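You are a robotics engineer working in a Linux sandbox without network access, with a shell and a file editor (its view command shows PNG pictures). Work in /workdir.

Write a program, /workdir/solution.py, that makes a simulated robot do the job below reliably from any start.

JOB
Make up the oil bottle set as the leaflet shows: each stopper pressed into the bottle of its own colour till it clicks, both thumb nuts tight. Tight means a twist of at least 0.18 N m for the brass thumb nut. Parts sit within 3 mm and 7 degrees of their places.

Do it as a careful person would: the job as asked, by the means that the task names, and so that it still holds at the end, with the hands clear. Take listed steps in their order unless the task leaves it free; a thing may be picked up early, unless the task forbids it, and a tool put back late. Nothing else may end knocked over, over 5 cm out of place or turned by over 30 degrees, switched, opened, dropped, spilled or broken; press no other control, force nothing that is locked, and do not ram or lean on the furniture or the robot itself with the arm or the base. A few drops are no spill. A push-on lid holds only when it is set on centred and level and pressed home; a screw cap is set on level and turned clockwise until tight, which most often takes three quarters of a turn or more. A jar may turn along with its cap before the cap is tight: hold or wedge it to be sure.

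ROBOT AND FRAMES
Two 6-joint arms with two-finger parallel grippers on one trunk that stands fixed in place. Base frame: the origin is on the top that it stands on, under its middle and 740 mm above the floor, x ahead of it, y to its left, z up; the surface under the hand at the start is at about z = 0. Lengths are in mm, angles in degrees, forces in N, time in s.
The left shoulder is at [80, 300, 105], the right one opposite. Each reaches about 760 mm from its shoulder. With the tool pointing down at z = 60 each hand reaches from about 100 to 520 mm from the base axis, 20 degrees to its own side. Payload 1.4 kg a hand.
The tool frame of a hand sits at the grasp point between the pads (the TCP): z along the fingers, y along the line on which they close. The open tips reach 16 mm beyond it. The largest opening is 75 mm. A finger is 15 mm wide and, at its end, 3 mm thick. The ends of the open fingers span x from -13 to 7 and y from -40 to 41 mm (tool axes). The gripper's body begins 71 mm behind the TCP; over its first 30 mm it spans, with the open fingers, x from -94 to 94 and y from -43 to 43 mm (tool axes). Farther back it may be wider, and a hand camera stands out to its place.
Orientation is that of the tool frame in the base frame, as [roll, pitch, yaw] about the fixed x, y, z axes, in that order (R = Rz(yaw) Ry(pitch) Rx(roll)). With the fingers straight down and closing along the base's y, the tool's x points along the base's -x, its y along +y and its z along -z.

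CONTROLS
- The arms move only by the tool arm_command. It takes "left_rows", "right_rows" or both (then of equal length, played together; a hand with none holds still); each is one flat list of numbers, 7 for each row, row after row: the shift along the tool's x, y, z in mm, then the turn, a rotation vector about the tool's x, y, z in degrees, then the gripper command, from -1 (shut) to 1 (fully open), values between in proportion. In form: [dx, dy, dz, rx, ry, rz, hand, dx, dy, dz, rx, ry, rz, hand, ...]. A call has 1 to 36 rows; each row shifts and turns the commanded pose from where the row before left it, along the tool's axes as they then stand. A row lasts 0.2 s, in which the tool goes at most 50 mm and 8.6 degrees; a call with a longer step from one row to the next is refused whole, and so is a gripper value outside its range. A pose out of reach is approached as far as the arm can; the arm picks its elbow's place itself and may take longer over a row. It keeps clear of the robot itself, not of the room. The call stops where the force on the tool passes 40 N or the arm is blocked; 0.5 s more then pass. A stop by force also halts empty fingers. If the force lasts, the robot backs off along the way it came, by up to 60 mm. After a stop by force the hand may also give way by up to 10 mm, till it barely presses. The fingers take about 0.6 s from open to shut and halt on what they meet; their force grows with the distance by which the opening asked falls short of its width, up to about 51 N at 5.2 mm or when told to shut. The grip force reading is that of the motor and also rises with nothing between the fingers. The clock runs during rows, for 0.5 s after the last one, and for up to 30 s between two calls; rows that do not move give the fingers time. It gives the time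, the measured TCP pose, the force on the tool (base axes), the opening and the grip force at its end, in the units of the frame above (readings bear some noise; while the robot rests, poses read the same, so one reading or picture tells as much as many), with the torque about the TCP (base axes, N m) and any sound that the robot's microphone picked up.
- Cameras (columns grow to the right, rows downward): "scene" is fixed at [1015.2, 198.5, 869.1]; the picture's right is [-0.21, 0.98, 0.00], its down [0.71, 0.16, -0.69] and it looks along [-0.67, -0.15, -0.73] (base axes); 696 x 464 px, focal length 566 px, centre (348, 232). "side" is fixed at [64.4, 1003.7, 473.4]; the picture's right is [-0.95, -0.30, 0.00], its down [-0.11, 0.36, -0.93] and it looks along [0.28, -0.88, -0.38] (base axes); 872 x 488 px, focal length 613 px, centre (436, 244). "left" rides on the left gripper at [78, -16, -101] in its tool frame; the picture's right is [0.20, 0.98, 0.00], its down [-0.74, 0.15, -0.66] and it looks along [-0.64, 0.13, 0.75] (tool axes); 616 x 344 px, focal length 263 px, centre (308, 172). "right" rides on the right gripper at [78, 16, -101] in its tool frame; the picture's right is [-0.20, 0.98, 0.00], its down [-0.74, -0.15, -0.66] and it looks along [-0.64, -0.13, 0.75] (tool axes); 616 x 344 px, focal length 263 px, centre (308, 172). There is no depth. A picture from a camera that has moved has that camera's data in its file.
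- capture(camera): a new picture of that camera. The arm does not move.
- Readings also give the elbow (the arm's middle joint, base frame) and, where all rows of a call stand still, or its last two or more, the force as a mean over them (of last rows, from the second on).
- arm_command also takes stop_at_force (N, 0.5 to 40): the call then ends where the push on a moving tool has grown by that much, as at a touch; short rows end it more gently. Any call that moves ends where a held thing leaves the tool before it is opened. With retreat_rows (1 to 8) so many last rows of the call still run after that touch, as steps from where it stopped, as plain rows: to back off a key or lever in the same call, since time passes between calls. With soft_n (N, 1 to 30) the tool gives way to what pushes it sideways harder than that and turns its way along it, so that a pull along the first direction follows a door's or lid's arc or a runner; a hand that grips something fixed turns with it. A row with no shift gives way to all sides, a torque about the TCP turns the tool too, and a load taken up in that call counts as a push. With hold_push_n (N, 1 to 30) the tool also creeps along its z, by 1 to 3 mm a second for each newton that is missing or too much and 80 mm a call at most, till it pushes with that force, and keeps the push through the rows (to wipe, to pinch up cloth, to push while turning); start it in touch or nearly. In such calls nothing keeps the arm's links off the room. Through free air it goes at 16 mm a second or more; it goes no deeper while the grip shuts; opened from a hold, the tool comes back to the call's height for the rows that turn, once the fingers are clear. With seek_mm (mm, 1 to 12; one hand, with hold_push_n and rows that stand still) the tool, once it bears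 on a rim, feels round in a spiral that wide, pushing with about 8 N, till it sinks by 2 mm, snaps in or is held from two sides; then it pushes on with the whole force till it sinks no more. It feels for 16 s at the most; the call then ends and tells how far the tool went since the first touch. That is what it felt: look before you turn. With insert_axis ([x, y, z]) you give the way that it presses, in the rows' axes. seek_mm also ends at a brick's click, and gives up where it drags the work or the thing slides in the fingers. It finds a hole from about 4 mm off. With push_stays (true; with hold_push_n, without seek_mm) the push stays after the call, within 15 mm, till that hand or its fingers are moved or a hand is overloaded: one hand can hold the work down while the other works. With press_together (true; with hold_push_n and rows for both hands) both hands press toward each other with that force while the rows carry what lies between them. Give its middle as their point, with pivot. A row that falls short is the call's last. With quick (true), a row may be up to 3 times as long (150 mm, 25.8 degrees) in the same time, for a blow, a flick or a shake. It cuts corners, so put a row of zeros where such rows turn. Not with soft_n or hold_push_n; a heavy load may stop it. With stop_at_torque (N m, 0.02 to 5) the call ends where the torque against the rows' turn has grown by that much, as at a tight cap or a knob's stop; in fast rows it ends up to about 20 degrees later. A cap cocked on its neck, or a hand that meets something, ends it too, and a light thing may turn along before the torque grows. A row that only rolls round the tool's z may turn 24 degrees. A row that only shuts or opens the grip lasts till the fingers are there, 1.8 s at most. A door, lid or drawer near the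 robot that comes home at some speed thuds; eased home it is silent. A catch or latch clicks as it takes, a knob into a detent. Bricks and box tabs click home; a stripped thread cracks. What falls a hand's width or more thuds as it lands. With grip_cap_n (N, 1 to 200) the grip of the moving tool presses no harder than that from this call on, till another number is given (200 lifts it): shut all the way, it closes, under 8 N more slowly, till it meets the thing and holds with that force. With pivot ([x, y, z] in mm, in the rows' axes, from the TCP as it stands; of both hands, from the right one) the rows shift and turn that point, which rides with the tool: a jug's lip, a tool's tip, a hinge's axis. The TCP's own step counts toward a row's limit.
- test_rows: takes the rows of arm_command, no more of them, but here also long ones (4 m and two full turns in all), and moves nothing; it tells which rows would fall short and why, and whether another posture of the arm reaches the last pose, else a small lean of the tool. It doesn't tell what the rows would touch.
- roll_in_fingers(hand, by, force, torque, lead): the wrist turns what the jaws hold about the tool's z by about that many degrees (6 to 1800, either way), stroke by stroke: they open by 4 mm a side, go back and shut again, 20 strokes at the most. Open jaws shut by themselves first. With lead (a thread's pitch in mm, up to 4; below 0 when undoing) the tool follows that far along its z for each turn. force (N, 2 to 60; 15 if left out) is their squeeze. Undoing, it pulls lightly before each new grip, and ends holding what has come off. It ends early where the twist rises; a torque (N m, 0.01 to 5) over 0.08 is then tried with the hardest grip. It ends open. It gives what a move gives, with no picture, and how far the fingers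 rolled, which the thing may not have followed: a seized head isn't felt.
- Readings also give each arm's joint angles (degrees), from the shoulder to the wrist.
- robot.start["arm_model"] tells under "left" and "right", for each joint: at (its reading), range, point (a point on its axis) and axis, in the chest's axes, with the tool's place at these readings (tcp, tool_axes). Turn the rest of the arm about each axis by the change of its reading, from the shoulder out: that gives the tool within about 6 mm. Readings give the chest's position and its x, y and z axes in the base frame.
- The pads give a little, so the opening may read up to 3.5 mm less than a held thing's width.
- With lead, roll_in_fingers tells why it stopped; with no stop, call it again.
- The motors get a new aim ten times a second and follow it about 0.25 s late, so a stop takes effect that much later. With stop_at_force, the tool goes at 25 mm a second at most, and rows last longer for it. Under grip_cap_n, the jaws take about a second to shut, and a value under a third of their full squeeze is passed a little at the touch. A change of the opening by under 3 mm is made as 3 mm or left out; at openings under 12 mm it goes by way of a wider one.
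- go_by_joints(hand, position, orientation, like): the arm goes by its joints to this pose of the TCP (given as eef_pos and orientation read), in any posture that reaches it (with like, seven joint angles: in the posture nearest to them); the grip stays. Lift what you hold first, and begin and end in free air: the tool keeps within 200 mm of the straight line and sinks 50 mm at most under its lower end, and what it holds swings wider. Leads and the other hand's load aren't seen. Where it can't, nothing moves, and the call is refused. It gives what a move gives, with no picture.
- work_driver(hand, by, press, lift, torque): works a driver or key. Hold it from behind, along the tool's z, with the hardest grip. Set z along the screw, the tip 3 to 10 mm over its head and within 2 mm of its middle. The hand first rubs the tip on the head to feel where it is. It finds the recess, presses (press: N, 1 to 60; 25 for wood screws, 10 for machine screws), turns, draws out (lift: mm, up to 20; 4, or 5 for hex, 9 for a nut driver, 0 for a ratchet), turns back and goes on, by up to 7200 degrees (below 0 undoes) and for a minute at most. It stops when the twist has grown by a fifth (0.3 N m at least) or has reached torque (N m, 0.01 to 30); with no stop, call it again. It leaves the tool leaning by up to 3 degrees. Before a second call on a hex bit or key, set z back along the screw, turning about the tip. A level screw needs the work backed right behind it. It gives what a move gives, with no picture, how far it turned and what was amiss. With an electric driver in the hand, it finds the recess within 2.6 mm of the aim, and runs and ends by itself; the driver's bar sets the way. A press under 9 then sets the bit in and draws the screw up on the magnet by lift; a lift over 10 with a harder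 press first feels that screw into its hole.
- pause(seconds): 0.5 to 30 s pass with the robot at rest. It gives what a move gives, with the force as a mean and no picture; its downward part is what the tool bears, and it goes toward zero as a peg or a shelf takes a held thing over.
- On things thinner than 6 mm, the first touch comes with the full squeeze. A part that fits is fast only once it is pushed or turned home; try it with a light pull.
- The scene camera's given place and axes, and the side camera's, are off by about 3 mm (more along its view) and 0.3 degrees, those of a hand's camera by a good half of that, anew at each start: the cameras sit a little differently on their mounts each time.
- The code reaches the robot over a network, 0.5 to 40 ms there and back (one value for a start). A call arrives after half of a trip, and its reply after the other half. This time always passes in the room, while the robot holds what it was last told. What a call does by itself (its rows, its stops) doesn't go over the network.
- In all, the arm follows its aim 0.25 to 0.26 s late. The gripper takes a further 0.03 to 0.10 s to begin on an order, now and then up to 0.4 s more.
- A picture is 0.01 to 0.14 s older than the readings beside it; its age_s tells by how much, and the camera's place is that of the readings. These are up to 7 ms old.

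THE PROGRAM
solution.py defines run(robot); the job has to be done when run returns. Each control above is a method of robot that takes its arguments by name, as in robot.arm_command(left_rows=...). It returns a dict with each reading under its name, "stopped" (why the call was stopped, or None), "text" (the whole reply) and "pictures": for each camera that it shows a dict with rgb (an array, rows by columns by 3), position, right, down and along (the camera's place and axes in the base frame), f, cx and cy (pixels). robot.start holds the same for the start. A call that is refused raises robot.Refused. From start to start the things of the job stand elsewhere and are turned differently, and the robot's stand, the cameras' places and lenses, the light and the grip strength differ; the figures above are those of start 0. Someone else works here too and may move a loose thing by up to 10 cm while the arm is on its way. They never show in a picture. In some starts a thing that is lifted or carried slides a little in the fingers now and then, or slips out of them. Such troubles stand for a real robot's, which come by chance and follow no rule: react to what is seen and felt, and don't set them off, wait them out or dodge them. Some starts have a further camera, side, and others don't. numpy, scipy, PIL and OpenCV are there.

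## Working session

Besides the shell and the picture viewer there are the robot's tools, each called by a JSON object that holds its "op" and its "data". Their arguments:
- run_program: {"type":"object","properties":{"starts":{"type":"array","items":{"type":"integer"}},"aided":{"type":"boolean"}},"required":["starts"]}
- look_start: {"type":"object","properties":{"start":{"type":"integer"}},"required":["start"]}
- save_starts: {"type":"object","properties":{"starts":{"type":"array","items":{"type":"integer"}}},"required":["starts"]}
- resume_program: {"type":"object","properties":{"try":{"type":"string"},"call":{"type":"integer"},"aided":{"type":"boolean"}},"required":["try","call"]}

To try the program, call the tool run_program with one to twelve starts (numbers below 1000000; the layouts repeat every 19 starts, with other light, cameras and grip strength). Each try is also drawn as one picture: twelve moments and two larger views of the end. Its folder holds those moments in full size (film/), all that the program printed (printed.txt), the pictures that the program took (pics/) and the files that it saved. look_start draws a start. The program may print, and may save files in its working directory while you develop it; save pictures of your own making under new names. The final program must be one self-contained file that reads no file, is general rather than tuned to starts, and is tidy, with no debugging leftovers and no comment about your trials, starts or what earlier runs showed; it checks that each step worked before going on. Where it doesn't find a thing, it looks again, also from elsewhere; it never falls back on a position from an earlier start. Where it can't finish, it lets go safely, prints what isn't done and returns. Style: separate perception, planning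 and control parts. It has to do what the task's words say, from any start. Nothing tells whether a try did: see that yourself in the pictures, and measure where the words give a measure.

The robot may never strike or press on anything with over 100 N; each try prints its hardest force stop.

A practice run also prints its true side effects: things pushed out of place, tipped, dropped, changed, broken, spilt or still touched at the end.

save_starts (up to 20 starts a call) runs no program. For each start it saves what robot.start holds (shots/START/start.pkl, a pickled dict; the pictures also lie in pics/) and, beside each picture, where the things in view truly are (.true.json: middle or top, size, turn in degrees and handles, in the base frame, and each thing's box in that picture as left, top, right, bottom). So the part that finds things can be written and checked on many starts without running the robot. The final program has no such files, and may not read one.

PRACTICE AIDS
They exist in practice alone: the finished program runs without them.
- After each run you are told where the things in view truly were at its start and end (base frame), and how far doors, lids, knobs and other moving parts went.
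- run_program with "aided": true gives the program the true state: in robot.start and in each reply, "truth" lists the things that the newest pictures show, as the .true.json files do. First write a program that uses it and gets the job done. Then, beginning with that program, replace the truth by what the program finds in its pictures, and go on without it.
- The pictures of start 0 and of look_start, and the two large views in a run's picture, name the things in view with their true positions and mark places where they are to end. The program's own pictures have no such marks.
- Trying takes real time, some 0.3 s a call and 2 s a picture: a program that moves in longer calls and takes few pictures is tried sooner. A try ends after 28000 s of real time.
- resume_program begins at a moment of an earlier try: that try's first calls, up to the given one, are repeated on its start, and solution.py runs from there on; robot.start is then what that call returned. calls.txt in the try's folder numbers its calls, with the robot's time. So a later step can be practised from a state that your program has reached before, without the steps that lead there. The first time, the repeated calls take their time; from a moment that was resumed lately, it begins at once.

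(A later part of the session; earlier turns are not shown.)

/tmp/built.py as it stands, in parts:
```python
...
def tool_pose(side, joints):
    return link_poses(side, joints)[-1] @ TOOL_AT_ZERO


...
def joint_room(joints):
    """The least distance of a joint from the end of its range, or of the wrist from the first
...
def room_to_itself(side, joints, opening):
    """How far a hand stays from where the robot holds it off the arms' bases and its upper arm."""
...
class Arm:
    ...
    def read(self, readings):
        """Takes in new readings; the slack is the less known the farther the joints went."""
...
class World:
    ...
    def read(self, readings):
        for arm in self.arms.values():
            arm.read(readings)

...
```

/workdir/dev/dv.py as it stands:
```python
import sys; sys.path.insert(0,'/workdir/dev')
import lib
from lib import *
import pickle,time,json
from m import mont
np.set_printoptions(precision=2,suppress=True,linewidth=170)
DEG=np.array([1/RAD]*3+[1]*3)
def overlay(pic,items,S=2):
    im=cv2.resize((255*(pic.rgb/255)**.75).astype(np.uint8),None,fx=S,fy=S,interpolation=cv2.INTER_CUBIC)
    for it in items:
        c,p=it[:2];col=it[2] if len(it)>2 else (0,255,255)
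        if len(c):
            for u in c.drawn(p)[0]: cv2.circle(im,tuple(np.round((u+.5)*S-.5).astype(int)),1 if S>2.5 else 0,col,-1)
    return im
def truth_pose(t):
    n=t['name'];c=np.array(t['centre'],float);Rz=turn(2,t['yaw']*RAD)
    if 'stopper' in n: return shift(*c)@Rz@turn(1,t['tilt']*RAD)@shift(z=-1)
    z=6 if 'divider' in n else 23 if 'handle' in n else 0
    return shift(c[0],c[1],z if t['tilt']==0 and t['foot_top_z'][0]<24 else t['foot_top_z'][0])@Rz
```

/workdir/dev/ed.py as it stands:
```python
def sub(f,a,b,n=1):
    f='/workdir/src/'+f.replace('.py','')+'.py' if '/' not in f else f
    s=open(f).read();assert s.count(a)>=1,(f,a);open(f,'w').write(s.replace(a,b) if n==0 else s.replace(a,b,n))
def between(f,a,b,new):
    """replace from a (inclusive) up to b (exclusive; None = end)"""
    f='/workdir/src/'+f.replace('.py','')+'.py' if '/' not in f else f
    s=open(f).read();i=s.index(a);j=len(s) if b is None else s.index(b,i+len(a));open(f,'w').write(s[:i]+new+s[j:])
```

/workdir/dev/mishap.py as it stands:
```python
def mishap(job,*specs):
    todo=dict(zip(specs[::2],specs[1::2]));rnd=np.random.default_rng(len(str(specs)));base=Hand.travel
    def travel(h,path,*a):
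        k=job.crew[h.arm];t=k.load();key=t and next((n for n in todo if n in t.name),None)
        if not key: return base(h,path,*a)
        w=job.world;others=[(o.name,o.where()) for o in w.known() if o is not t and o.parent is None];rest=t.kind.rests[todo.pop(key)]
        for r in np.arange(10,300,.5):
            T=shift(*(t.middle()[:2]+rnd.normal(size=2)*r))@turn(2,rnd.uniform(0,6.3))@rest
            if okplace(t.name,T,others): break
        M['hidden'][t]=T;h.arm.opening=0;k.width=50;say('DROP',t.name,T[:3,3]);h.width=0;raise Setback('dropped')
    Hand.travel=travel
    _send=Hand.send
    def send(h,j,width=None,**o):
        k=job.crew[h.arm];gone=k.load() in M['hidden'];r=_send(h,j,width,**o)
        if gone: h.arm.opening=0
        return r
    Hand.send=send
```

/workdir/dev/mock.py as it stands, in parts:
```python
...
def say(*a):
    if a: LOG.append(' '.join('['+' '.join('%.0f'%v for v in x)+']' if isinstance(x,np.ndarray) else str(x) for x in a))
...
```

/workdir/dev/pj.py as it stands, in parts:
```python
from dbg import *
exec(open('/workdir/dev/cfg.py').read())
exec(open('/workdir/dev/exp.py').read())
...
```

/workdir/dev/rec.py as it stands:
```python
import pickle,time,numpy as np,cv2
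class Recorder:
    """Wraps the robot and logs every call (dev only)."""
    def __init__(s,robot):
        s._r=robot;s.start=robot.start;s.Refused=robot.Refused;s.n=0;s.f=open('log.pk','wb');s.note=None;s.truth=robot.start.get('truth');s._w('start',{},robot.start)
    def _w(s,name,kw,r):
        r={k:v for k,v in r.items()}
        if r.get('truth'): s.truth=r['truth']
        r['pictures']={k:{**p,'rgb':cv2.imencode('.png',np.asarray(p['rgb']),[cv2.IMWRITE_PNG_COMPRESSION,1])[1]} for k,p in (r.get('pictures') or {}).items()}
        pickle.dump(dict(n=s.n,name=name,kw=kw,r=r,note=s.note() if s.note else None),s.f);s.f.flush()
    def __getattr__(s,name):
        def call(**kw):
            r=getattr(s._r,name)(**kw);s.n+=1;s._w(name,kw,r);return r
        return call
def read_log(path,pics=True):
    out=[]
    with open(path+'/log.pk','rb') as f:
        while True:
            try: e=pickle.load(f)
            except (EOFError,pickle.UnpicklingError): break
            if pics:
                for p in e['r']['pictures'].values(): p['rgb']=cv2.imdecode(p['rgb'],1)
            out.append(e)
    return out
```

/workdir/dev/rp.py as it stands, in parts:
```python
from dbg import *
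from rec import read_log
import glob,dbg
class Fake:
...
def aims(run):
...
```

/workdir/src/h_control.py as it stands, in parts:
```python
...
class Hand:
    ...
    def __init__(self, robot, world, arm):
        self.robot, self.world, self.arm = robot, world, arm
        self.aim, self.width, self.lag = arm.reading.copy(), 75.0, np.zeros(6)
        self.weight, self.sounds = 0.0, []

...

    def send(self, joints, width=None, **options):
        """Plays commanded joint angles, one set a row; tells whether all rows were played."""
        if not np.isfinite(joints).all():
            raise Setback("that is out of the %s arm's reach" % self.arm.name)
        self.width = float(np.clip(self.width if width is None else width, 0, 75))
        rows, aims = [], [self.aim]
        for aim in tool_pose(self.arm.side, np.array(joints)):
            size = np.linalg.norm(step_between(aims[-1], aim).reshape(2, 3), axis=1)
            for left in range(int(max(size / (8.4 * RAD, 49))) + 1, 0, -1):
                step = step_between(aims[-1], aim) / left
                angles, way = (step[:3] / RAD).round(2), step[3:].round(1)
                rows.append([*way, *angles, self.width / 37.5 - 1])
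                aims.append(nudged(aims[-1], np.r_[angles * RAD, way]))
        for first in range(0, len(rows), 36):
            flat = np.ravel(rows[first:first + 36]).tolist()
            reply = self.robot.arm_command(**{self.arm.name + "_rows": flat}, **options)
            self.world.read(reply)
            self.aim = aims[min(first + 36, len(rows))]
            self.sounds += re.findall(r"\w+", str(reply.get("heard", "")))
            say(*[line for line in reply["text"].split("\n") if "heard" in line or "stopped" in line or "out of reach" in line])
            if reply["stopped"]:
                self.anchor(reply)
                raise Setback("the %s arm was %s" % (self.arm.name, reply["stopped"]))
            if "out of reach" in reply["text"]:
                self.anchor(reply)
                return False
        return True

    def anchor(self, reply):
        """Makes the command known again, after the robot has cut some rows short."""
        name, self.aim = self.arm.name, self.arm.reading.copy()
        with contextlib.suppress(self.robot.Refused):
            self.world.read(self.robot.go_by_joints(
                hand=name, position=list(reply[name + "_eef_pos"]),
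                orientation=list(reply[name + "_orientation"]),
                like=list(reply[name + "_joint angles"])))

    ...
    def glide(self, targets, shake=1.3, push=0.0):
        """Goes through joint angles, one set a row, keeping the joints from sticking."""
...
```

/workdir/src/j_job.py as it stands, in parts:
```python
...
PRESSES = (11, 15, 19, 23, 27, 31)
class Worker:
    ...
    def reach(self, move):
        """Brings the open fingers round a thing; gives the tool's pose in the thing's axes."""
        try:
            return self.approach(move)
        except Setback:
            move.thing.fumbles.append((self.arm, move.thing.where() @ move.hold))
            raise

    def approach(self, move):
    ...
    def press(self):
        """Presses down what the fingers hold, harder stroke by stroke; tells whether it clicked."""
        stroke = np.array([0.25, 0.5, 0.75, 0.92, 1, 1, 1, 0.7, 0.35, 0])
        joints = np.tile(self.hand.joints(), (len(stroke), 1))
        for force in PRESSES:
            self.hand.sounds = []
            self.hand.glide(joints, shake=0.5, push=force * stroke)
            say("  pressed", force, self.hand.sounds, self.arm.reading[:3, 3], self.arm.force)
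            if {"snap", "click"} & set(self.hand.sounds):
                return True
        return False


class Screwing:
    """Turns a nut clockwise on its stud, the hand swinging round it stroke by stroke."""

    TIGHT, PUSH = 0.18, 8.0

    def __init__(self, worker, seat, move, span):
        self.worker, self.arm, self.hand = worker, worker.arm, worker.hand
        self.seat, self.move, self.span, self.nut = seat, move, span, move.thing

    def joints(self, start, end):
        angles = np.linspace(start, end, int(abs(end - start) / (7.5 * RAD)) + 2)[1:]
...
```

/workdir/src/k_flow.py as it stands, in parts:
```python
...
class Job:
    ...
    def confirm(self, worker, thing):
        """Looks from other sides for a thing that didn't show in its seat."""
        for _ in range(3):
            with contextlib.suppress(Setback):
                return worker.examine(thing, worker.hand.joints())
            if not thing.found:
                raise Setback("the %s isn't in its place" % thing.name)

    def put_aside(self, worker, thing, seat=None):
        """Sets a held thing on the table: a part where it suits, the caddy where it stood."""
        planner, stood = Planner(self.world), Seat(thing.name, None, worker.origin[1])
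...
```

```bash
cd /workdir; cat src/f_world.py
```

```text
# ======================================================================
# Perception: finding and following the things
# ======================================================================
TABLE_LOW, TABLE_HIGH = np.array([-80, -760]), np.array([640, 760])
GROUND = np.mgrid[-60:661:20, -680:681:20, 8:9].reshape(3, -1).T
PADS = (0, 0, 6)
MAST = chain_of_balls((0, 0, 20), (0, 0, 700), 22, 32) + np.outer(np.arange(22) < 3, (0, 0, 0, 24))


class Thing(Node):
    """A thing on the table.

    found, met: whether it is known where it is, and whether that was known at some time.
    sure, checks: whether it has been seen there from near, and how often that was tried.
    fell: whether it may have toppled, so that it has to be seen anew which way up it lies.
    freedom: the covariance of the way that it can be nudged.
    leeway: how many times that a seat or the fingers allow.
    fumbles: the arms that failed at it, each with the pose of its tool."""

    def __init__(self, belief, name):
        super().__init__(belief, None, np.eye(4), np.zeros((6, 6)))
        self.name, self.kind = name, KINDS[name]
        self.found = self.met = self.sure = self.fell = False
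        self.credit = self.checks = self.leeway = self.bumps = 0
        self.freedom, self.fumbles = np.zeros((6, 6)), []

    def middle(self):
        return carry(self.where(), self.kind.middle)

    def carriers(self):
        """The things that it rests on or in, from the lowest up."""
        return self.parent.carriers() + [self.parent] if isinstance(self.parent, Thing) else []

    def points(self):
        """Some points all over it, in the room."""
        return carry(self.where(), (3 * self.kind.bounds + self.kind.middle) / 4)

    def telling(self, covariance):
        """A covariance without the spin that doesn't show on a round thing."""
        shows = np.array([1, 1, self.kind.turns < 24, 1, 1, 1])
        return covariance * np.outer(shows, shows)

    def theories(self, nudges):
        """What may have become of it: by how many mm it was nudged, how it turned in its own axes
        (or None), and the covariance of that turn."""
        theories = [(nudge, None, 0) for nudge in nudges]
        if self.kind.turns == 4 and self.where()[2, 2] > 0.7 and not self.carriers() and nudges[-1]:
            theories += [(nudges[-1] / 2, turn(2, angle * RAD), spread((0, 0, 7), 0))
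                         for angle in (15, -15, 30, -30, 45)]
        if self.kind.turns == 24 and isinstance(self.parent, Arm) and nudges[-1] > 2:
            pads = inverse(self.pose) @ shift(*PADS)
            theories += [(0.7, pads @ turn(1, angle * RAD) @ inverse(pads),
                          about(PADS, spread((0, 5, 0), (0.7, 0, 0.7)), self.pose))
                         for angle in (12, -12, 24, -24)]
        return theories

    def put(self, parent, pose, covariance, freedom, leeway=10):
        self.belief.reset(self, parent, pose, self.telling(covariance))
        self.found = self.met = self.sure = True
        self.credit, self.freedom, self.leeway, self.bumps = 1.0, self.telling(freedom), leeway, 0


def is_loose(thing):
    """Whether a thing is one of the parts that may stand anywhere on the table."""
    return thing.name.split()[-1] in ("bottle", "collar", "nut", "stopper")


def level_spread(pose, degrees, millimetres):
    """A covariance in a pose's axes, from standard deviations along those of the room."""
    back = adjoint(frame(pose[:3, :3].T))
    return back @ spread(np.array(degrees), np.array(millimetres)) @ back.T


def sliding(pose, degrees=1.0, millimetres=1.0):
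    return level_spread(pose, (0, 0, degrees), (millimetres, millimetres, 0))


def about(point, covariance, pose):
    """A covariance of steps about a point in the tool's axes, in the axes of a held thing."""
    change = adjoint(inverse(pose) @ shift(*point))
    return change @ covariance @ change.T


def on_ground(kind, places, near=None):
    """Which places lie where a kind of thing may stand, or else near a place (x, y, radius)."""
    if near:
        return np.linalg.norm(places[..., :2] - near[:2], axis=-1) < near[2]
    far = TABLE_HIGH + (230 if kind is KINDS["leaflet"] else 0, 0)
    return ((places[..., :2] > TABLE_LOW) & (places[..., :2] < far)).all(-1)


def is_off_robot(places):
    """Which places on the table lie clear of the mast and of the arms' feet."""
    x, y = places[..., 0], places[..., 1]
    return (np.hypot(x, y) > 60) & ((np.abs(x - 60) > 50) | (np.abs(np.abs(y) - 300) > 100))


class World:
    """The robot's picture of its table."""

    def __init__(self, robot):
        self.robot, self.belief = robot, Belief()
        self.arms = {name: Arm(self.belief, name, robot.start) for name in SIDES}
        self.cameras = {name: Camera(self.belief, data, self.arms.get(name))
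                        for name, data in robot.start["pictures"].items()}
        names = ["caddy", "rack", "rest", "block", "leaflet", "pale divider", "dark divider",
                 "handle", *[colour + " bottle" for colour in COLOURS], *["collar"] * 4,
                 *["nut"] * 2, *[colour + " stopper" for colour in COLOURS]]
        self.things = [Thing(self.belief, name) for name in names]
        self.pictures_taken, self.pictures, self.blanks = 0, [], []
        self.coverage = np.zeros(len(GROUND))

    def __getitem__(self, name):
        return self.named(name)[0]

    def named(self, name):
        return [thing for thing in self.things if thing.name == name]

    def known(self):
        return [thing for thing in self.things
                if thing.found and all(carrier.found for carrier in thing.carriers())]

    def riders(self, thing):
        return [other for other in self.things if other.found and thing in other.carriers()]

    def partner(self, arm):
        return next(other for other in self.arms.values() if other is not arm)

    def read(self, readings):
        for arm in self.arms.values():
            arm.read(readings)

    def fence(self):
        """The corners of the ground that the arms stay over: a little more than the things surely
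        take up, as a wall may stand beside them."""
        things = [thing for thing in self.known() if thing.name != "leaflet"]
        places = [(580, -300), (0, 0)] + [thing.middle()[:2] for thing in things if thing.sure]
        low, high = np.min(places, 0), np.max(places, 0)
        centre = (low[1] + max([0] + [thing.middle()[1] for thing in things])) / 2
        return (-220, min(low[1] - 130, centre - 590)), (high[0] + 70, max(high[1], 600) + 150)

    def robot_balls(self, arm, joints=None):
        middles, radii = arm_balls(arm.side, arm.bent(arm.joints if joints is None else joints),
                                   hand_balls(arm.side, round(arm.opening)))
        return np.c_[middles, radii]

    def photograph(self, name):
        camera = self.cameras[name]
        picture = camera.develop(self.robot.capture(camera=name)["pictures"][name])
        balls = np.vstack([MAST] + [
            self.robot_balls(arm)[:LINK_COUNT - 4 if arm is camera.parent else None]
            for arm in self.arms.values()])
        picture.balls = np.c_[carry(inverse(camera.where()), balls[:, :3]), 0.85 * balls[:, 3]]
        self.pictures_taken += 1
        return picture

    def faces(self, name, thing, reach=np.inf):
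        """Whether a thing lies within a camera's picture, and no farther off than so much."""
        camera = self.cameras[name]
        points = carry(inverse(camera.where()), thing.points())
        return Lens(camera.data, []).shows(points).any() and np.linalg.norm(points.mean(0)) < reach

    def scenery(self, picture, but=()):
        """The kinds of the known things and their poses in a picture's axes."""
        back = inverse(picture.camera.where())
        return [(thing.kind, back @ thing.where()) for thing in self.known() if thing not in but]

    def register(self, picture):
        """Brings a poorly known camera pose near the truth by all known things at once."""
        pose, covariance = self.belief.expect(None, picture.camera)
        if np.trace(covariance[:3, :3]) < (0.9 * RAD) ** 2:
            return
        seen = self.scenery(picture)
        whole = Contour(picture, KINDS["nut"].shape, shift(z=-100))
        for kind, place in seen:
            others = [other for other in seen if other[1] is not place]
            whole.absorb(Contour(picture, kind.shape, place, others, int(kind.size / 2)), place)
        if len(whole) > 80:
            found, score = search(whole, np.eye(4), covariance, 3000)
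            fit = Fit(whole, found, np.eye(4), covariance, (5, 4, 3))
            if score > 0.35:
                step = step_between(fit.pose, np.eye(4))
                rough = fit.information / 30
                self.belief.observe(None, picture.camera, nudged(pose, step), rough)

    def contour(self, picture, thing, pose):
        """What a picture should show of a thing at a pose in the camera's axes."""
        riders, change = self.riders(thing), pose @ inverse(thing.where())
        others = [(rider.kind, change @ rider.where()) for rider in riders]
        return Contour(picture, thing.kind.shape, pose,
                       others + self.scenery(picture, [thing, *riders]))

    def view_of(self, picture, thing):
        """A thing's contour where it is expected, or None if the picture shows too little of it."""
        contour = self.contour(picture, thing, self.belief.between(picture.camera, thing)[0])
        if len(contour) < 20:
            return None
        close = np.linalg.norm(carry(contour.pose, contour.points), axis=1).min() < 170
        return contour if contour.share > 0.12 or close and thing.name == "caddy" else None

    def measure(self, contour, thing, nudge):
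        """Fits a thing to a picture and takes that in.  Gives the fit, or None if it is poor."""
        picture = contour.picture
        pose, covariance = self.belief.expect(picture.camera, thing)
        if not contour.suits(pose):
            contour = self.contour(picture, thing, pose)
        if len(contour) >= 20:
            start = search(contour, pose, covariance, 1200 + int(60 * nudge))[0]
            if not contour.suits(start):
                contour = self.contour(picture, thing, start)
        if len(contour) < 20:
            return None
        fit = Fit(contour, start, pose, covariance)
        needs_paint = nudge or not isinstance(thing.parent, Arm)
        if fit.merit() < 0.5 or fit.length < 9 + nudge or needs_paint and fit.painted() < 0.15:
            return None
        thing.sure |= picture.can_verify(thing) and contour.share > 0.3
        held = thing.parent is not None and thing.parent is picture.camera.parent
        self.belief.observe(picture.camera, thing, *fit.measurement(0.02 * held))
        return fit

    def follow(self, pictures, thing, nudges=(0, 3)):
        """Fits a known thing to pictures of one moment, if need be allowing that it was nudged by
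        some mm.  For each picture it gives the fit, False where the thing doesn't show as it
        should, or None without a good view."""
        views = [view for view in (self.view_of(picture, thing) for picture in pictures) if view]
        verdicts = dict.fromkeys(pictures)
        if isinstance(thing.parent, Arm):
            views.sort(key=lambda view: (view.picture.is_far_from(thing),
                                         view.picture.camera.parent is thing.parent))
        if not views:
            return verdicts
        share = max(view.share for view in views)
        weights = np.sqrt([view.length() for view in views])
        weights /= weights.sum()
        leeway = np.inf if thing.parent is None else thing.leeway
        if thing.parent and all(view.picture.is_far_from(thing) for view in views):
            leeway = 0
        nudges = sorted({min(nudge, leeway, np.inf if share > 0.12 else 2) for nudge in nudges})
        inertia = 0.12 * weights.max() ** 2 * bool(thing.parent or share < 0.3)
        faith = 0.3 if thing.bumps > 1 else 1
        best = before = self.belief.snapshot()
        merit, found = 0.5, [None] * len(views)
        for nudge, change, looseness in thing.theories(nudges):
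            cost = faith * (0.06 * np.log1p(nudge) + 0.05 * (change is not None)
                            + inertia * bool(nudge))
            if merit + cost > 0.9 or merit > 0.9 - faith * (0.12 + inertia):
                continue
            if change is not None:
                self.belief.recast(thing, change)
            self.belief.loosen(thing, thing.freedom * (nudge ** 2 + 0.003) + looseness)
            fits = [self.measure(view, thing, nudge) for view in views]
            worth = weights @ [fit.merit() if fit else 0.35 for fit in fits] - cost
            if any(fits) and (worth > merit or not cost):
                best, merit, found = self.belief.snapshot(), max(worth, merit), fits
            self.belief.restore(before)
        self.belief.restore(best)
        for view, fit in zip(views, found):
            verdicts[view.picture] = fit or (False if view.share > 0.45 else None)
        return verdicts

    def steady(self, picture, but, count):
        """Steadies a camera's pose by some large things that stand in its picture."""
        self.register(picture)
        back, sizes = inverse(picture.camera.where()), {}
        for thing in self.known():
            points = carry(back @ thing.where(), (thing.kind.bounds + thing.kind.middle) / 2)
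            if thing not in but and thing.parent is None and thing.name != "leaflet":
                sizes[thing] = (picture.shows(points).mean() * thing.kind.size
                                / np.linalg.norm(points[0]))
        marks = [thing for thing in sorted(sizes, key=sizes.get, reverse=True)
                 if sizes[thing] > 0.1]
        fits = [self.follow([picture], thing, (0,))[picture] for thing in marks[:count]]
        if False in fits and not any(fits):
            self.reorient(picture, marks[:3], 2)

    def reorient(self, picture, things, needed):
        """Fits things that don't show as they should, allowing that a hand's camera lies farther
        off than was thought.  Gives the first one's fit, or False if too few of them fit well."""
        arm, before = picture.camera.parent, self.belief.snapshot()
        if arm and len(things) >= needed:
            self.belief.loosen(arm, 0.15 * arm.prior)
            self.register(picture)
            fits = [self.follow([picture], thing, (0,))[picture] for thing in things]
            say("reorient", arm.name, [(thing.name, fit and round(fit.matched, 2)) for thing, fit in zip(things, fits)])
            if sum(bool(fit) and fit.matched > 0.72 for fit in fits) >= needed:
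                return fits[0]
            self.belief.restore(before)
        return False

    def look(self, names, *focus, extras=2, nudges=(0, 3)):
        """Takes pictures with these cameras and follows some things in them.  Gives for each thing
< truncated lines 293-298 >
...ts.get((thing.carriers() or [None])[0], dict.fromkeys(self.pictures, True))
            verdicts[thing] = self.follow(
                [picture for picture, fit in base.items()
                 if fit or fit is None and not picture.is_far_from(thing)], thing, nudges)
            for picture, fit in verdicts[thing].items():
                if fit is False and thing.parent is None and any(verdicts[thing].values()):
                    verdicts[thing][picture] = self.reorient(picture, [thing], 1)
        self.verdicts = verdicts
        return [max(fits.values(), key=lambda fit: fit.matched if fit else -(fit is None),
                    default=None) for fits in verdicts.values()]

    def guesses(self, picture, kind, shape, rest, near):
        """Poses, in the room, at which a kind of thing roughly matches a picture; best first."""
        camera, (mark, paint) = picture.camera.where(), kind.mark
        blur = 2 if kind.size < 100 else 4
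        painted = picture.blurred(paint, blur)[::blur + 1, ::blur + 1].T > 0.2
        pixels = np.argwhere(painted) * (blur + 1)
        rays = picture.rays(pixels) @ camera[:3, :3].T
        mark = carry(rest, mark)
        places = camera[:3, 3] + rays * (mark[2] - camera[2, 3]) / np.minimum(rays[:, 2:], -1e-3)
        keep = on_ground(kind, places, near)
        back, others = inverse(camera), self.scenery(picture)
        keep[keep] = picture.shows(carry(back, places[keep]))
        keep[keep] = unhidden(carry(back, places[keep]), others)
        places, tiles = places[keep], pixels[keep] // (24 * blur) @ (1, 100)
        yaws = np.arange(0, kind.period(rest), 30 if blur == 2 else 12) * RAD
        if kind is KINDS["leaflet"]:
            yaws = np.arange(-126, -50, 6) * RAD
        found = []
        for tile in np.unique(tiles):
            best = (0.15, None)
            for yaw in yaws:
                poses = moved(turn(2, yaw) @ moved(rest, -mark), places[tiles == tile])
                contour = Contour(picture, shape, back @ poses[len(poses) // 2], most=50)
                if contour.share > 0.3:
                    scores = contour.scores(back @ poses, blur) * contour.share ** 0.3
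                    best = max(best, (scores.max(), poses[scores.argmax()]),
                               key=lambda item: item[0])
            if best[1] is not None:
                found.append(best)
        return [pose for _, pose in sorted(found, key=lambda item: -item[0])]

    def find(self, picture, name, near=None):
        """Looks over a picture, or near a place (x, y, radius), for missing things of a name."""
        missing, kind = [thing for thing in self.named(name) if not thing.found], KINDS[name]
        if not missing:
            return
        camera, doubt = self.belief.expect(None, picture.camera)
        riders = [(rider.kind, inverse(missing[0].where()) @ rider.where())
                  for rider in self.riders(missing[0])]
        shape, fits = kind.shape, []
        if not missing[0].met or len(riders) == len(kind.carries):
            shape, riders = kind.loaded, []
        upset = any(thing.fell or thing.met and (kind.is_upset(thing.pose) or not near)
                    for thing in missing)
        for rest, odds in zip(kind.rests, kind.odds):
            if kind.is_upset(rest) and not upset:
                continue
            for guess in self.guesses(picture, kind, shape, rest, near)[:len(missing) + 3]:
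                pose = inverse(camera) @ guess
                back = adjoint(inverse(pose))
                wide = sliding(guess, 10 if kind.size < 100 else 5, 6) + back @ doubt @ back.T
                start = search(Contour(picture, shape, pose), pose, wide)[0]
                others = self.scenery(picture) + [(rider, start @ place) for rider, place in riders]
                contour = Contour(picture, shape, start, others)
                if len(contour) > 20 and contour.share > (0.2 if riders else 0.35):
                    fit = Fit(contour, start, pose, wide)
                    score = contour.scores(fit.pose[None], 1)[0]
                    if (fit.matched > 0.6 and fit.painted() > 0.35 and score > 0.5
                            and fit.length > 10):
                        fits.append((odds * score * fit.matched * contour.share ** 0.3, guess, fit))
        for _, guess, fit in sorted(fits, key=lambda item: -item[0]):
            place = camera @ fit.pose
            refuted = fit.pose[2, 3] > 470 and any(
                blank == name and np.linalg.norm(place[:2, 3] - at[:2]) < 18
                for blank, at in self.blanks)
            if (missing and not refuted and self.is_vacant(kind, place)
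                    and (near or on_ground(kind, place[:3, 3]))):
                missing.sort(key=lambda thing: np.linalg.norm(thing.middle() - place[:3, 3]))
                self.admit(missing.pop(0), guess, picture, fit)

    def is_vacant(self, kind, pose):
        points = carry(pose, np.vstack([kind.middles, (kind.bounds + kind.middle) / 2]))
        points = np.vstack([points, (*carry(pose, kind.middle)[:2], 4)])
        return (is_off_robot(pose[:3, 3])
                and all(thing.kind.distance(carry(inverse(thing.where()), points)).min() > -1
                        for thing in self.known()))

    def admit(self, thing, guess, picture, fit):
        """Takes a thing that was found, and what it carries, into the filter."""
        tipped, before, met = guess[2, 2] < 0.99, thing.where(), thing.met
        doubt = level_spread(guess, 0.5 if tipped else 0.05, 0.3 if tipped else 0.05)
        thing.put(None, guess, sliding(guess, 30, 50) + doubt, sliding(guess, 50 / thing.kind.size))
        self.belief.observe(picture.camera, thing, *fit.measurement())
        thing.sure, thing.checks = picture.can_verify(thing), 0
        if met and thing.kind.turns == 2 and dot(before[:3, 0], thing.pose[:3, 0]) < 0:
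            self.belief.recast(thing, turn(2, np.pi))
        for name, at in () if met else thing.kind.carries:
            self[name].put(thing, shift(*at), spread((1.5, 0.1, 0.4), (0.8, 0.6, 0.2)),
                           spread((1, 0.1, 0.3), (1, 0.5, 0.1)))

    def lose(self, thing):
        """Notes that a thing isn't where it was taken to be; it stays an obstacle on the table."""
        thing.found, thing.fell = False, thing.fell or thing.parent is not None
        self.belief.hand_over(thing, None)
        if thing.fell:
            thing.pose = moved(thing.pose, -UP * carry(thing.pose, thing.kind.bounds)[:, 2].min())
        self.coverage *= ramp(np.linalg.norm(GROUND - thing.middle(), axis=1), 120, 400)

    def refute(self, thing):
        """Gives up a thing whose place is bare; pictures from afar won't put it there again."""
        self.blanks.append((thing.name, thing.where()[:3, 3]))
        self.lose(thing)
        thing.met = thing.sure or not is_loose(thing)

    def note_grasp(self, arm, thing, hold):
        """Notes that the fingers centre a thing and turn it square to them as they shut."""
        before, thing.fell = self.belief.between(arm, thing)[0], False
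        spins = thing.kind.turns > 2 and abs(hold[2, 1]) < 0.5
        if spins:
            hold = turn(2, yaw_of(inverse(before) @ inverse(hold))) @ hold
        step = step_between(np.eye(4), before @ hold) * (0, 1, 0, 1, 0, 1)
        pose = nudged(np.eye(4), step) @ inverse(hold)
        doubt = about(PADS, spread((0.8, 2, 0.8), (1.2, 0.5, 1.2)), pose)
        freedom = spread((0.2, 1, 0.2), (0.25, 0.1, 0.25))
        for way in arm.where()[2, :3], pose[:3, 2]:
            freedom[3:, 3:] += 0.3 * np.outer(*[way * (1, 0, 1)] * 2)
        thing.put(arm, pose, doubt + spread((0, 0, 3 * spins), 0), about(PADS, freedom, pose))

    def note_touch(self, arm):
        """Allows for what gives way when an arm bears down on something."""
        arm.strain(1.5)

    def note_bump(self, thing, seat):
        """Allows for what may shift when a held thing bears on the rim of a seat."""
        thing.bumps += 1
        self.belief.loosen(thing, thing.freedom * 0.5)
        self.belief.loosen(seat.support, seat.support.freedom * 0.1)

    def note_inside(self, thing, seat):
        """Notes that a held thing is within its play of a seat, sideways."""
        pose = self.belief.between(seat.support, thing)[0]
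        pose[:2, 3], thing.bumps = seat.pose[:2, 3], 0
        self.belief.observe(seat.support, thing, pose,
                            level_spread(pose, 0, (1, 1, 0)) / (0.3 + 0.7 * seat.play) ** 2)

    def note_release(self, thing, seat, spin):
        """Notes that a thing lies in a seat, turned so about its own z."""
        pose = seat.pose @ spin
        loose = sliding(pose, 60 * seat.play / thing.kind.size, seat.play)
        tipping = level_spread(pose, (0.3, 0.3, 0), (0.3, 0.3, 0.6))
        if seat.support is None:
            self.belief.hand_over(thing, None)
            change = step_between(pose, thing.pose)
            turned = np.arctan2(dot(change[:3], pose[2, :3]), 1)
            pose = frame(turn(2, turned)[:3, :3] @ pose[:3, :3], (*thing.pose[:2, 3], pose[2, 3]))
            thing.put(None, pose, loose + tipping * 0.1, sliding(pose, 50 / thing.kind.size))
            thing.fell |= abs(thing.kind.nearest_rest(pose)[2, 2] - pose[2, 2]) > 0.05
        elif seat.support.name == "rack":
            thing.put(seat.support, pose, spread(2, 2), spread(0.7, 0.7))
        else:
            thing.put(seat.support, pose, loose + tipping * 0.2, loose, 1)

    def note_turn(self, nut, seat, angle):
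        """Notes that a nut was turned down its thread."""
        left = nut.pose[2, 3] - seat.pose[2, 3] + THREAD_LENGTH
        nut.pose = nut.pose @ shift(z=-np.clip(left, 0, THREAD_PITCH * angle / (2 * np.pi)))
        self.belief.loosen(nut, spread(0, (0, 0, 0.3)))

    def judge(self, picture, thing, fit):
        """Keeps count of how often a thing was seen and missed, and gives it up if need be.
        A miss counts for less where the thing would cover few pixels."""
        if fit:
            thing.credit = min(thing.credit + 1, 3)
        elif fit is False and picture.can_verify(thing) and not thing.sure:
            self.refute(thing)
        elif fit is False:
            thing.credit -= 1.2 * ramp(thing.kind.size / picture.grain(thing), 12, 30)
            if thing.credit < 0:
                self.lose(thing)

    def recheck(self, name, thing, extras=2):
        """Looks at a thing on the table from near, and afresh round it if it doesn't show as it
        should.  Tells whether it is found; None without a good view."""
        fit = self.look([name], thing, extras=extras, nudges=(0, 3, 10))[0]
        if fit is None or fit and fit.matched > 0.75 and not thing.fell:
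            return fit and True
        thing.found = False
        self.find(self.pictures[0], thing.name, (*thing.middle()[:2], 25 if fit else 140))
        if not thing.found and not fit:
            self.refute(thing)
        thing.found |= bool(fit)
        return thing.found

    def find_in_seat(self, picture, seat):
        """Tries whether a missing thing lies in the seat to which it was last brought."""
        thing, before = seat.holder, self.belief.snapshot()
        self.note_release(thing, seat, seat.spin)
        self.note_turn(thing, seat, 2 * np.pi * seat.turned)
        self.belief.loosen(thing, spread(0, (0, 0, 2.5)))
        fit = not picture.is_far_from(thing) and self.follow([picture], thing, (0, 1))[picture]
        say("in seat?", thing.name, fit and (round(fit.matched, 2), round(fit.painted(), 2)))
        if not (fit and fit.matched > 0.7 and fit.painted() > 0.35):
            self.belief.restore(before)

    def inspect(self, name, seats=()):
        """Takes a picture, checks all known things in it and looks for the missing ones, in the
        seats and on the table.  A thing that is hidden under its load is judged by that."""
        self.look([name], extras=3)
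        picture, fits = self.pictures[0], {}
        for thing in self.known():
            base = (thing.carriers() + [thing])[0]
            vouches = base is thing or base.found and not base.sure and fits.get(base) is None
            if vouches or fits.get(base):
                nudges = (0, 3, 12, 45) if thing.kind.size > 150 else (0, 3)
                fits[thing] = self.follow([picture], thing, nudges)[picture]
                if vouches and base.parent is None:
                    self.judge(picture, base, fits[thing])
        for seat in seats:
            if seat.is_in_doubt() and fits.get(self["caddy"]) and seat.support in self.known():
                self.find_in_seat(picture, seat)
        for thing in {thing.name: thing for thing in self.things}.values():
            if thing.met or thing.name not in ("pale divider", "dark divider", "handle"):
                self.find(picture, thing.name)
        seen = carry(inverse(picture.camera.where()), GROUND)
        sharpness = np.minimum(picture.focal / np.linalg.norm(seen, axis=1), 1) ** 2
        self.coverage += sharpness * (picture.shows(seen) & unhidden(seen, self.scenery(picture)))
        return picture

    def unseen_place(self):
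        """The middle of the part of the table where missing things most likely lie."""
        likely = np.exp(-((np.abs(GROUND[:, :2] - (340, 0)) / (330, 600)) ** 4).sum(1))
        for thing in self.things:
            if thing.met and not thing.found:
                away = np.linalg.norm((GROUND - thing.middle())[:, :2], axis=1)
                likely += 8 * np.exp(-(away / 90) ** 2)
        for thing in self.known():
            likely *= thing.kind.distance(carry(inverse(thing.where()), GROUND)) > 4
        likely *= np.exp(-4 * self.coverage) * is_off_robot(GROUND)
        nearness = np.exp(-(cdist(GROUND, GROUND) / 90) ** 2)
        weights = likely * nearness[(nearness @ likely).argmax()]
        return GROUND[np.argsort(-weights)[:14]]

    def label_votes(self, picture):
        """Above zero if the picture shows the caddy's label along its -y, below zero along +y."""
        caddy, votes = self["caddy"], 0.0
        pose = self.belief.between(picture.camera, caddy)[0]
        others = self.scenery(picture, [caddy])
        for side in (-1, 1):
            redness = []
            for xs in ((-15, -9, -3, 3, 9, 15), (-46, -40, -34, 34, 40, 46)):
                points = carry(pose, [(x, 68.5 * side, z) for x in xs for z in (23, 26, 29)])
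                facing = dot(unit(points), pose[:3, 1] * side) < -0.2
                points = points[facing & picture.shows(points) & unhidden(points, others)]
                if len(points) > 5:
                    tones = sample(picture.tones(), picture.project(points)[None])[0]
                    redness.append(np.median(tones[:, 1] + 0.5 * tones[:, 2]))
            if len(redness) == 2:
                votes -= side * np.clip((redness[0] - redness[1] - 0.2) / 0.15, -1, 1)
        return votes
```

```bash
cd /workdir; cat > /tmp/e.py <<'E'
import sys; sys.path.insert(0,'/workdir/dev')
from ed import *
f='src/h_control.py'
sub(f,"self.weight, self.sounds = 0.0, []","self.weight, self.clicked = 0.0, False")
sub(f,"""            self.world.read(reply)
            self.aim = aims[min(first + 36, len(rows))]
            self.sounds += re.findall(r"\\w+", str(reply.get("heard", "")))
""","""            self.read(reply)
            self.aim = aims[min(first + 36, len(rows))]
""")
sub(f,"            self.world.read(self.robot.go_by_joints(","            self.read(self.robot.go_by_joints(")
sub(f,"""    def send(self, joints, width=None, **options):""","""    def read(self, reply):
        self.world.read(reply)
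        self.clicked |= any(sound in str(reply.get("heard")) for sound in ("click", "snap"))

    def send(self, joints, width=None, **options):""")
sub(f,"""    by the lag that was last seen.\"\"\"""","""    by the lag that was last seen.

    clicked: whether a click was heard since the hand last reached for something.\"\"\"""")
f='src/j_job.py'
between(f,"        for force in PRESSES:\n","\n\nclass Screwing","""        with contextlib.suppress(Setback):
            for force in PRESSES:
                if not self.hand.clicked:
                    self.hand.glide(joints, shake=0.5, push=force * stroke)
                    say("  pressed", force, self.hand.clicked, self.arm.reading[:3, 3], self.arm.force)
        return self.hand.clicked
""")
sub(f,"""        try:
            return self.approach(move)""","""        self.hand.clicked = False
        try:
            return self.approach(move)""")
sub('src/a_head.py',"import re\n","")
E
python /tmp/e.py; grep -n "re\.\(find\|search\|sub\|match\)" src/*.py dev/mock.py dev/pj.py; grep -n "sounds" src/*.py dev/mock.py dev/pj.py dev/sm.py; sed -n '/def press/,/class Screwing/p' src/j_job.py; cat dev/ed.py; cat dev/rp.py; ls runs/048_start1013 | head -40; grep -h -o "heard: [a-z ,]*" runs/04*/say.txt | sort | uniq -c
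```

```text
    def press(self):
        """Presses down what the fingers hold, harder stroke by stroke; tells whether it clicked."""
        stroke = np.array([0.25, 0.5, 0.75, 0.92, 1, 1, 1, 0.7, 0.35, 0])
        joints = np.tile(self.hand.joints(), (len(stroke), 1))
        with contextlib.suppress(Setback):
            for force in PRESSES:
                if not self.hand.clicked:
                    self.hand.glide(joints, shake=0.5, push=force * stroke)
                    say("  pressed", force, self.hand.clicked, self.arm.reading[:3, 3], self.arm.force)
        return self.hand.clicked


class Screwing:
def sub(f,a,b,n=1):
    f='/workdir/src/'+f.replace('.py','')+'.py' if '/' not in f else f
    s=open(f).read();assert s.count(a)>=1,(f,a);open(f,'w').write(s.replace(a,b) if n==0 else s.replace(a,b,n))
def between(f,a,b,new):
    """replace from a (inclusive) up to b (exclusive; None = end)"""
    f='/workdir/src/'+f.replace('.py','')+'.py' if '/' not in f else f
    s=open(f).read();i=s.index(a);j=len(s) if b is None else s.index(b,i+len(a));open(f,'w').write(s[:i]+new+s[j:])
from dbg import *
from rec import read_log
import glob,dbg
class Fake:
    class Refused(Exception): pass
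    def __init__(s,L,n): s.L=L;s.i=n;s.start=L[0]['r'];s.n=n
    def __getattr__(s,name):
        def call(**kw):
            s.i+=1;s.n+=1
            while s.L[s.i]['name']=='capture' and (name!='capture' or s.L[s.i]['kw']!=kw): s.i+=1;s.n+=1
            e=s.L[s.i];assert e['name']==name,(e['name'],name,s.i);r=dict(e['r'])
            r['pictures']={k:{**p,'rgb':cv2.imdecode(p['rgb'],1)} for k,p in r['pictures'].items()};return r
        return call
def rundir(run): return sorted(glob.glob('/workdir/runs/'+run+'*'))[-1]
def restore(run,step):
    d=rundir(run);L=read_log(d,False);p=glob.glob(f'{d}/state_*_{step}.pkl')[0];n=int(os.path.basename(p).split('_')[1])
    i=[j for j,e in enumerate(L) if e['n']==n];F=Fake(L,i[-1] if i else 0);S['r']=F;k=load_state(p,F)
    os.makedirs('/tmp/rp',exist_ok=True);os.chdir('/tmp/rp');lib.say=lambda *a:print('#%d p%d'%(F.n,k.world.pictures_taken),*[fm(x) for x in a]);return k
def aims(run):
    L=read_log(rundir(run),False);W={h:Arm(Belief(),h,L[0]['r']) for h in SIDES};A={h:W[h].reading.copy() for h in SIDES};out=[]
    for e in L[1:]:
        if e['name']!='arm_command': continue
        for h in SIDES:
            if h+'_rows' in e['kw']:
                Q=[]
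                for r in np.reshape(e['kw'][h+'_rows'],(-1,7)): A[h]=nudged(A[h],np.r_[r[3:6]*RAD,r[:3]]);Q.append(joints_for(SIDES[h],A[h]))
                W[h].read(e['r']);out.append((e['n'],h,np.array(Q),joints_for(SIDES[h],W[h].reading),W[h].force,W[h].torque,e['r']))
                if e['r']['stopped']: A[h]=W[h].reading.copy()
    return out
calls.txt
events2.pk
film
film.png
log.pk
ov
pics
printed.txt
say.txt
solution.py
state_103_1.pkl
state_142_2.pkl
state_184_3.pkl
state_20_s.pkl
state_226_4.pkl
state_267_5.pkl
state_422_6.pkl
state_460_7.pkl
state_506_8.pkl
state_546_9.pkl
state_584_10.pkl
state_63_0.pkl
     72 heard: snap
      1 heard: snap stopped in row 
      1 heard: thud stopped in row 
```

```bash
cd /workdir; cat > /tmp/t20.py <<'E'
import sys; sys.path.insert(0,'/workdir/dev')
from rp import *
for n,h,Q,q,F,T,r in aims('048_start1013'):
    if n in (649,650):
        print(n,h,repr(r.get('heard')),r['stopped']); print(np.round(Q/RAD,1)); print(np.round(room_to_itself(SIDES[h],Q,26),1), np.round(joint_room(Q)/RAD,1))
        print(np.round(tool_pose(SIDES[h],Q)[:,:3,3]))
        print(r['text'][:900])
E
python /tmp/t20.py
```

```text
649 right None None
[[ 84.4 -24.8  57.  -93.7 -32.9 -14.3]
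 [ 84.2 -24.   58.7 -88.9 -32.4 -14. ]
 [ 84.4 -22.7  59.9 -83.5 -31.3 -14.2]
 [ 84.2 -22.2  61.2 -80.3 -31.  -13.9]
 [ 84.4 -21.6  61.4 -78.3 -30.5 -14.2]
 [ 84.2 -21.9  61.6 -78.6 -30.8 -13.9]
 [ 84.4 -21.6  61.4 -78.3 -30.5 -14.2]
 [ 84.3 -22.6  60.6 -81.3 -31.1 -14.1]
 [ 84.2 -23.2  59.9 -84.8 -31.7 -14. ]
 [ 84.3 -24.1  58.7 -87.9 -32.2 -14.2]
 [ 84.4 -24.4  57.6 -91.7 -32.6 -14.3]
 [ 84.3 -25.6  56.7 -95.1 -33.3 -14.2]
 [ 84.2 -26.2  55.8 -99.2 -34.  -14.1]
 [ 84.3 -25.9  55.6 -99.  -33.8 -14.3]
 [ 84.2 -26.1  55.7 -99.1 -33.9 -14.2]
 [ 84.3 -26.1  55.7 -99.  -33.9 -14.2]]
[ 99.5  72.9  47.9  30.1  22.3  21.9  22.3  37.   52.5  69.9  89.  106.4 125.5 125.9 125.6 125.7] [28.  26.3 25.1 23.8 23.6 23.4 23.6 24.4 25.1 26.3 27.4 28.3 29.2 29.4 29.3 29.3]
[[172.  12. 123.]
 [170.  -8.  93.]
 [164. -29.  64.]
 [163. -46.  47.]
 [160. -54.  39.]
 [161. -54.  40.]
 [160. -54.  39.]
 [163. -40.  54.]
 [167. -25.  70.]
 [169. -10.  90.]
 [171.   5. 110.]
 [174.  15. 134.]
 [178.  25. 157.]
 [176.  26. 157.]
 [177.  26. 157.]
 [177.  26. 157.]]
clock: 1267.5
left_eef_pos: [109.9, 110.3, 237.6]
left_orientation: [-157.8, 55.5, 115.8]
left_force: [0.3, 0.4, 0.4]
left_wrist_torque: [0.01, 0.04, -0.04]
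left_opening: 74.9
left_grip_force: 0.1
left_joint angles: [48.6, -49.0, 0.0, 121.8, 56.8, 55.2, -10.7]
left_elbow: [-58.9, 434.0, 277.9]
right_eef_pos: [175.4, 26.7, 156.3]
right_orientation: [172.2, 72.9, -139.3]
right_force: [-0.5, 0.0, -0.1]
right_wrist_torque: [0.0, -0.01, 0.0]
right_opening: 25.4
right_grip_force: 53.6
right_joint angles: [84.5, -25.9, 0.0, 145.7, -9.2, 123.9, 14.2]
right_elbow: [51.2, -394.9, 343.0]
right joints allow a turn about the tool's z of: [100.0, -130.0]
chest position: [0.0, 0.1, 105.0]
chest axes: [[1.0, 0.0, 0.0], [0.0, 1.0, 0.0], [0.0, 0.0, 1.0]]
650 right 'snap' stopped in row 9 (right hand): the arm was blocked; the commanded pose is now the measured one
[[ 84.3 -25.6  56.5 -95.6 -33.3 -14.3]
 [ 84.4 -24.6  57.3 -92.7 -32.8 -14.3]
 [ 84.3 -24.3  58.3 -89.5 -32.4 -14.2]
 [ 84.2 -23.6  59.3 -86.7 -32.1 -14. ]
 [ 84.3 -23.   60.1 -83.2 -31.4 -14.1]
 [ 84.4 -22.   60.8 -80.2 -30.8 -14.2]
 [ 84.2 -21.4  62.3 -76.3 -30.4 -13.9]
 [ 84.4 -20.7  62.6 -74.  -29.8 -14.1]
 [ 84.2 -21.   62.9 -74.3 -30.1 -13.9]
 [ 84.4 -20.7  62.6 -74.  -29.8 -14.1]
 [ 84.2 -22.   61.6 -77.5 -30.5 -14. ]
 [ 84.2 -22.6  60.8 -81.8 -31.3 -14. ]
 [ 84.3 -23.8  59.4 -85.5 -31.8 -14.1]
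 [ 84.4 -24.1  58.  -90.2 -32.4 -14.3]
 [ 84.3 -25.6  56.9 -94.2 -33.2 -14.2]
 [ 84.2 -26.2  55.8 -99.2 -34.  -14.1]
 [ 84.3 -25.9  55.6 -98.9 -33.8 -14.3]
 [ 84.2 -26.1  55.7 -99.1 -33.9 -14.2]
 [ 84.3 -26.1  55.6 -99.  -33.9 -14.2]]
[109.2  94.   77.4  62.1  46.5  31.8  10.1   0.3  -0.    0.3  18.4  37.6  58.3  81.3 102.1 125.5 125.9 125.6 125.7] [28.5 27.7 26.7 25.7 24.9 24.2 22.7 22.4 22.1 22.4 23.4 24.2 25.6 27.  28.1 29.2 29.4 29.3 29.4]
[[174.  17. 137.]
 [172.   8. 116.]
 [170.  -4.  98.]
 [168. -17.  81.]
 [165. -31.  64.]
 [162. -44.  48.]
 [159. -67.  29.]
 [156. -77.  21.]
 [157. -77.  21.]
 [156. -77.  21.]
 [160. -58.  38.]
 [164. -39.  54.]
 [167. -20.  78.]
 [170.  -1. 101.]
 [174.  12. 129.]
 [178.  25. 157.]
 [176.  26. 157.]
 [177.  26. 157.]
 [177.  26. 157.]]
clock: 1270.2
left_eef_pos: [109.9, 110.3, 237.6]
left_orientation: [-157.8, 55.5, 115.8]
left_force: [0.7, -0.4, -0.3]
left_wrist_torque: [-0.01, 0.0, -0.03]
left_opening: 74.9
left_grip_force: 0.0
left_joint angles: [48.6, -49.0, 0.0, 121.8, 56.8, 55.2, -10.7]
left_elbow: [-58.9, 434.0, 277.9]
right_eef_pos: [175.9, 28.5, 154.1]
right_orientation: [173.4, 73.1, -138.2]
right_force: [-1.4, -3.2, 2.3]
right_wrist_torque: [-0.06, 0.07, 0.03]
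right_opening: 25.4
right_grip_force: 53.9
right_joint angles: [84.6, -25.2, 0.0, 145.9, -10.3, 124.2, 13.8]
right_elbow: [51.0, -392.1, 344.0]
right hand out of reach, approached as far as the arm can: row 8 (row 8: the arm would meet the robot's body; short by 6.0 mm and 1.0 degrees)
right joints allow a turn about the tool's z of: [100.0, -130.0]
chest position: [0.0, 0.1, 105.0]
chest axes: [[1.0, 0.0, 0.0], [0.0, 1.0, 0.0], [0.0, 0.0, 1.0]]
heard
```

```bash
cd /workdir; grep -n "heard" dev/mock.py | cut -c1-200; timeout 550 python dev/mock.py "[(5,1)]" 2>&1 | tail -5; du -sh runs; df -h /workdir | tail -1
```

```text
(5, 1) ok 80s 29min moves 19 worst 15 
23G	runs
/dev/vda        252G   24G   58G  30% /
```

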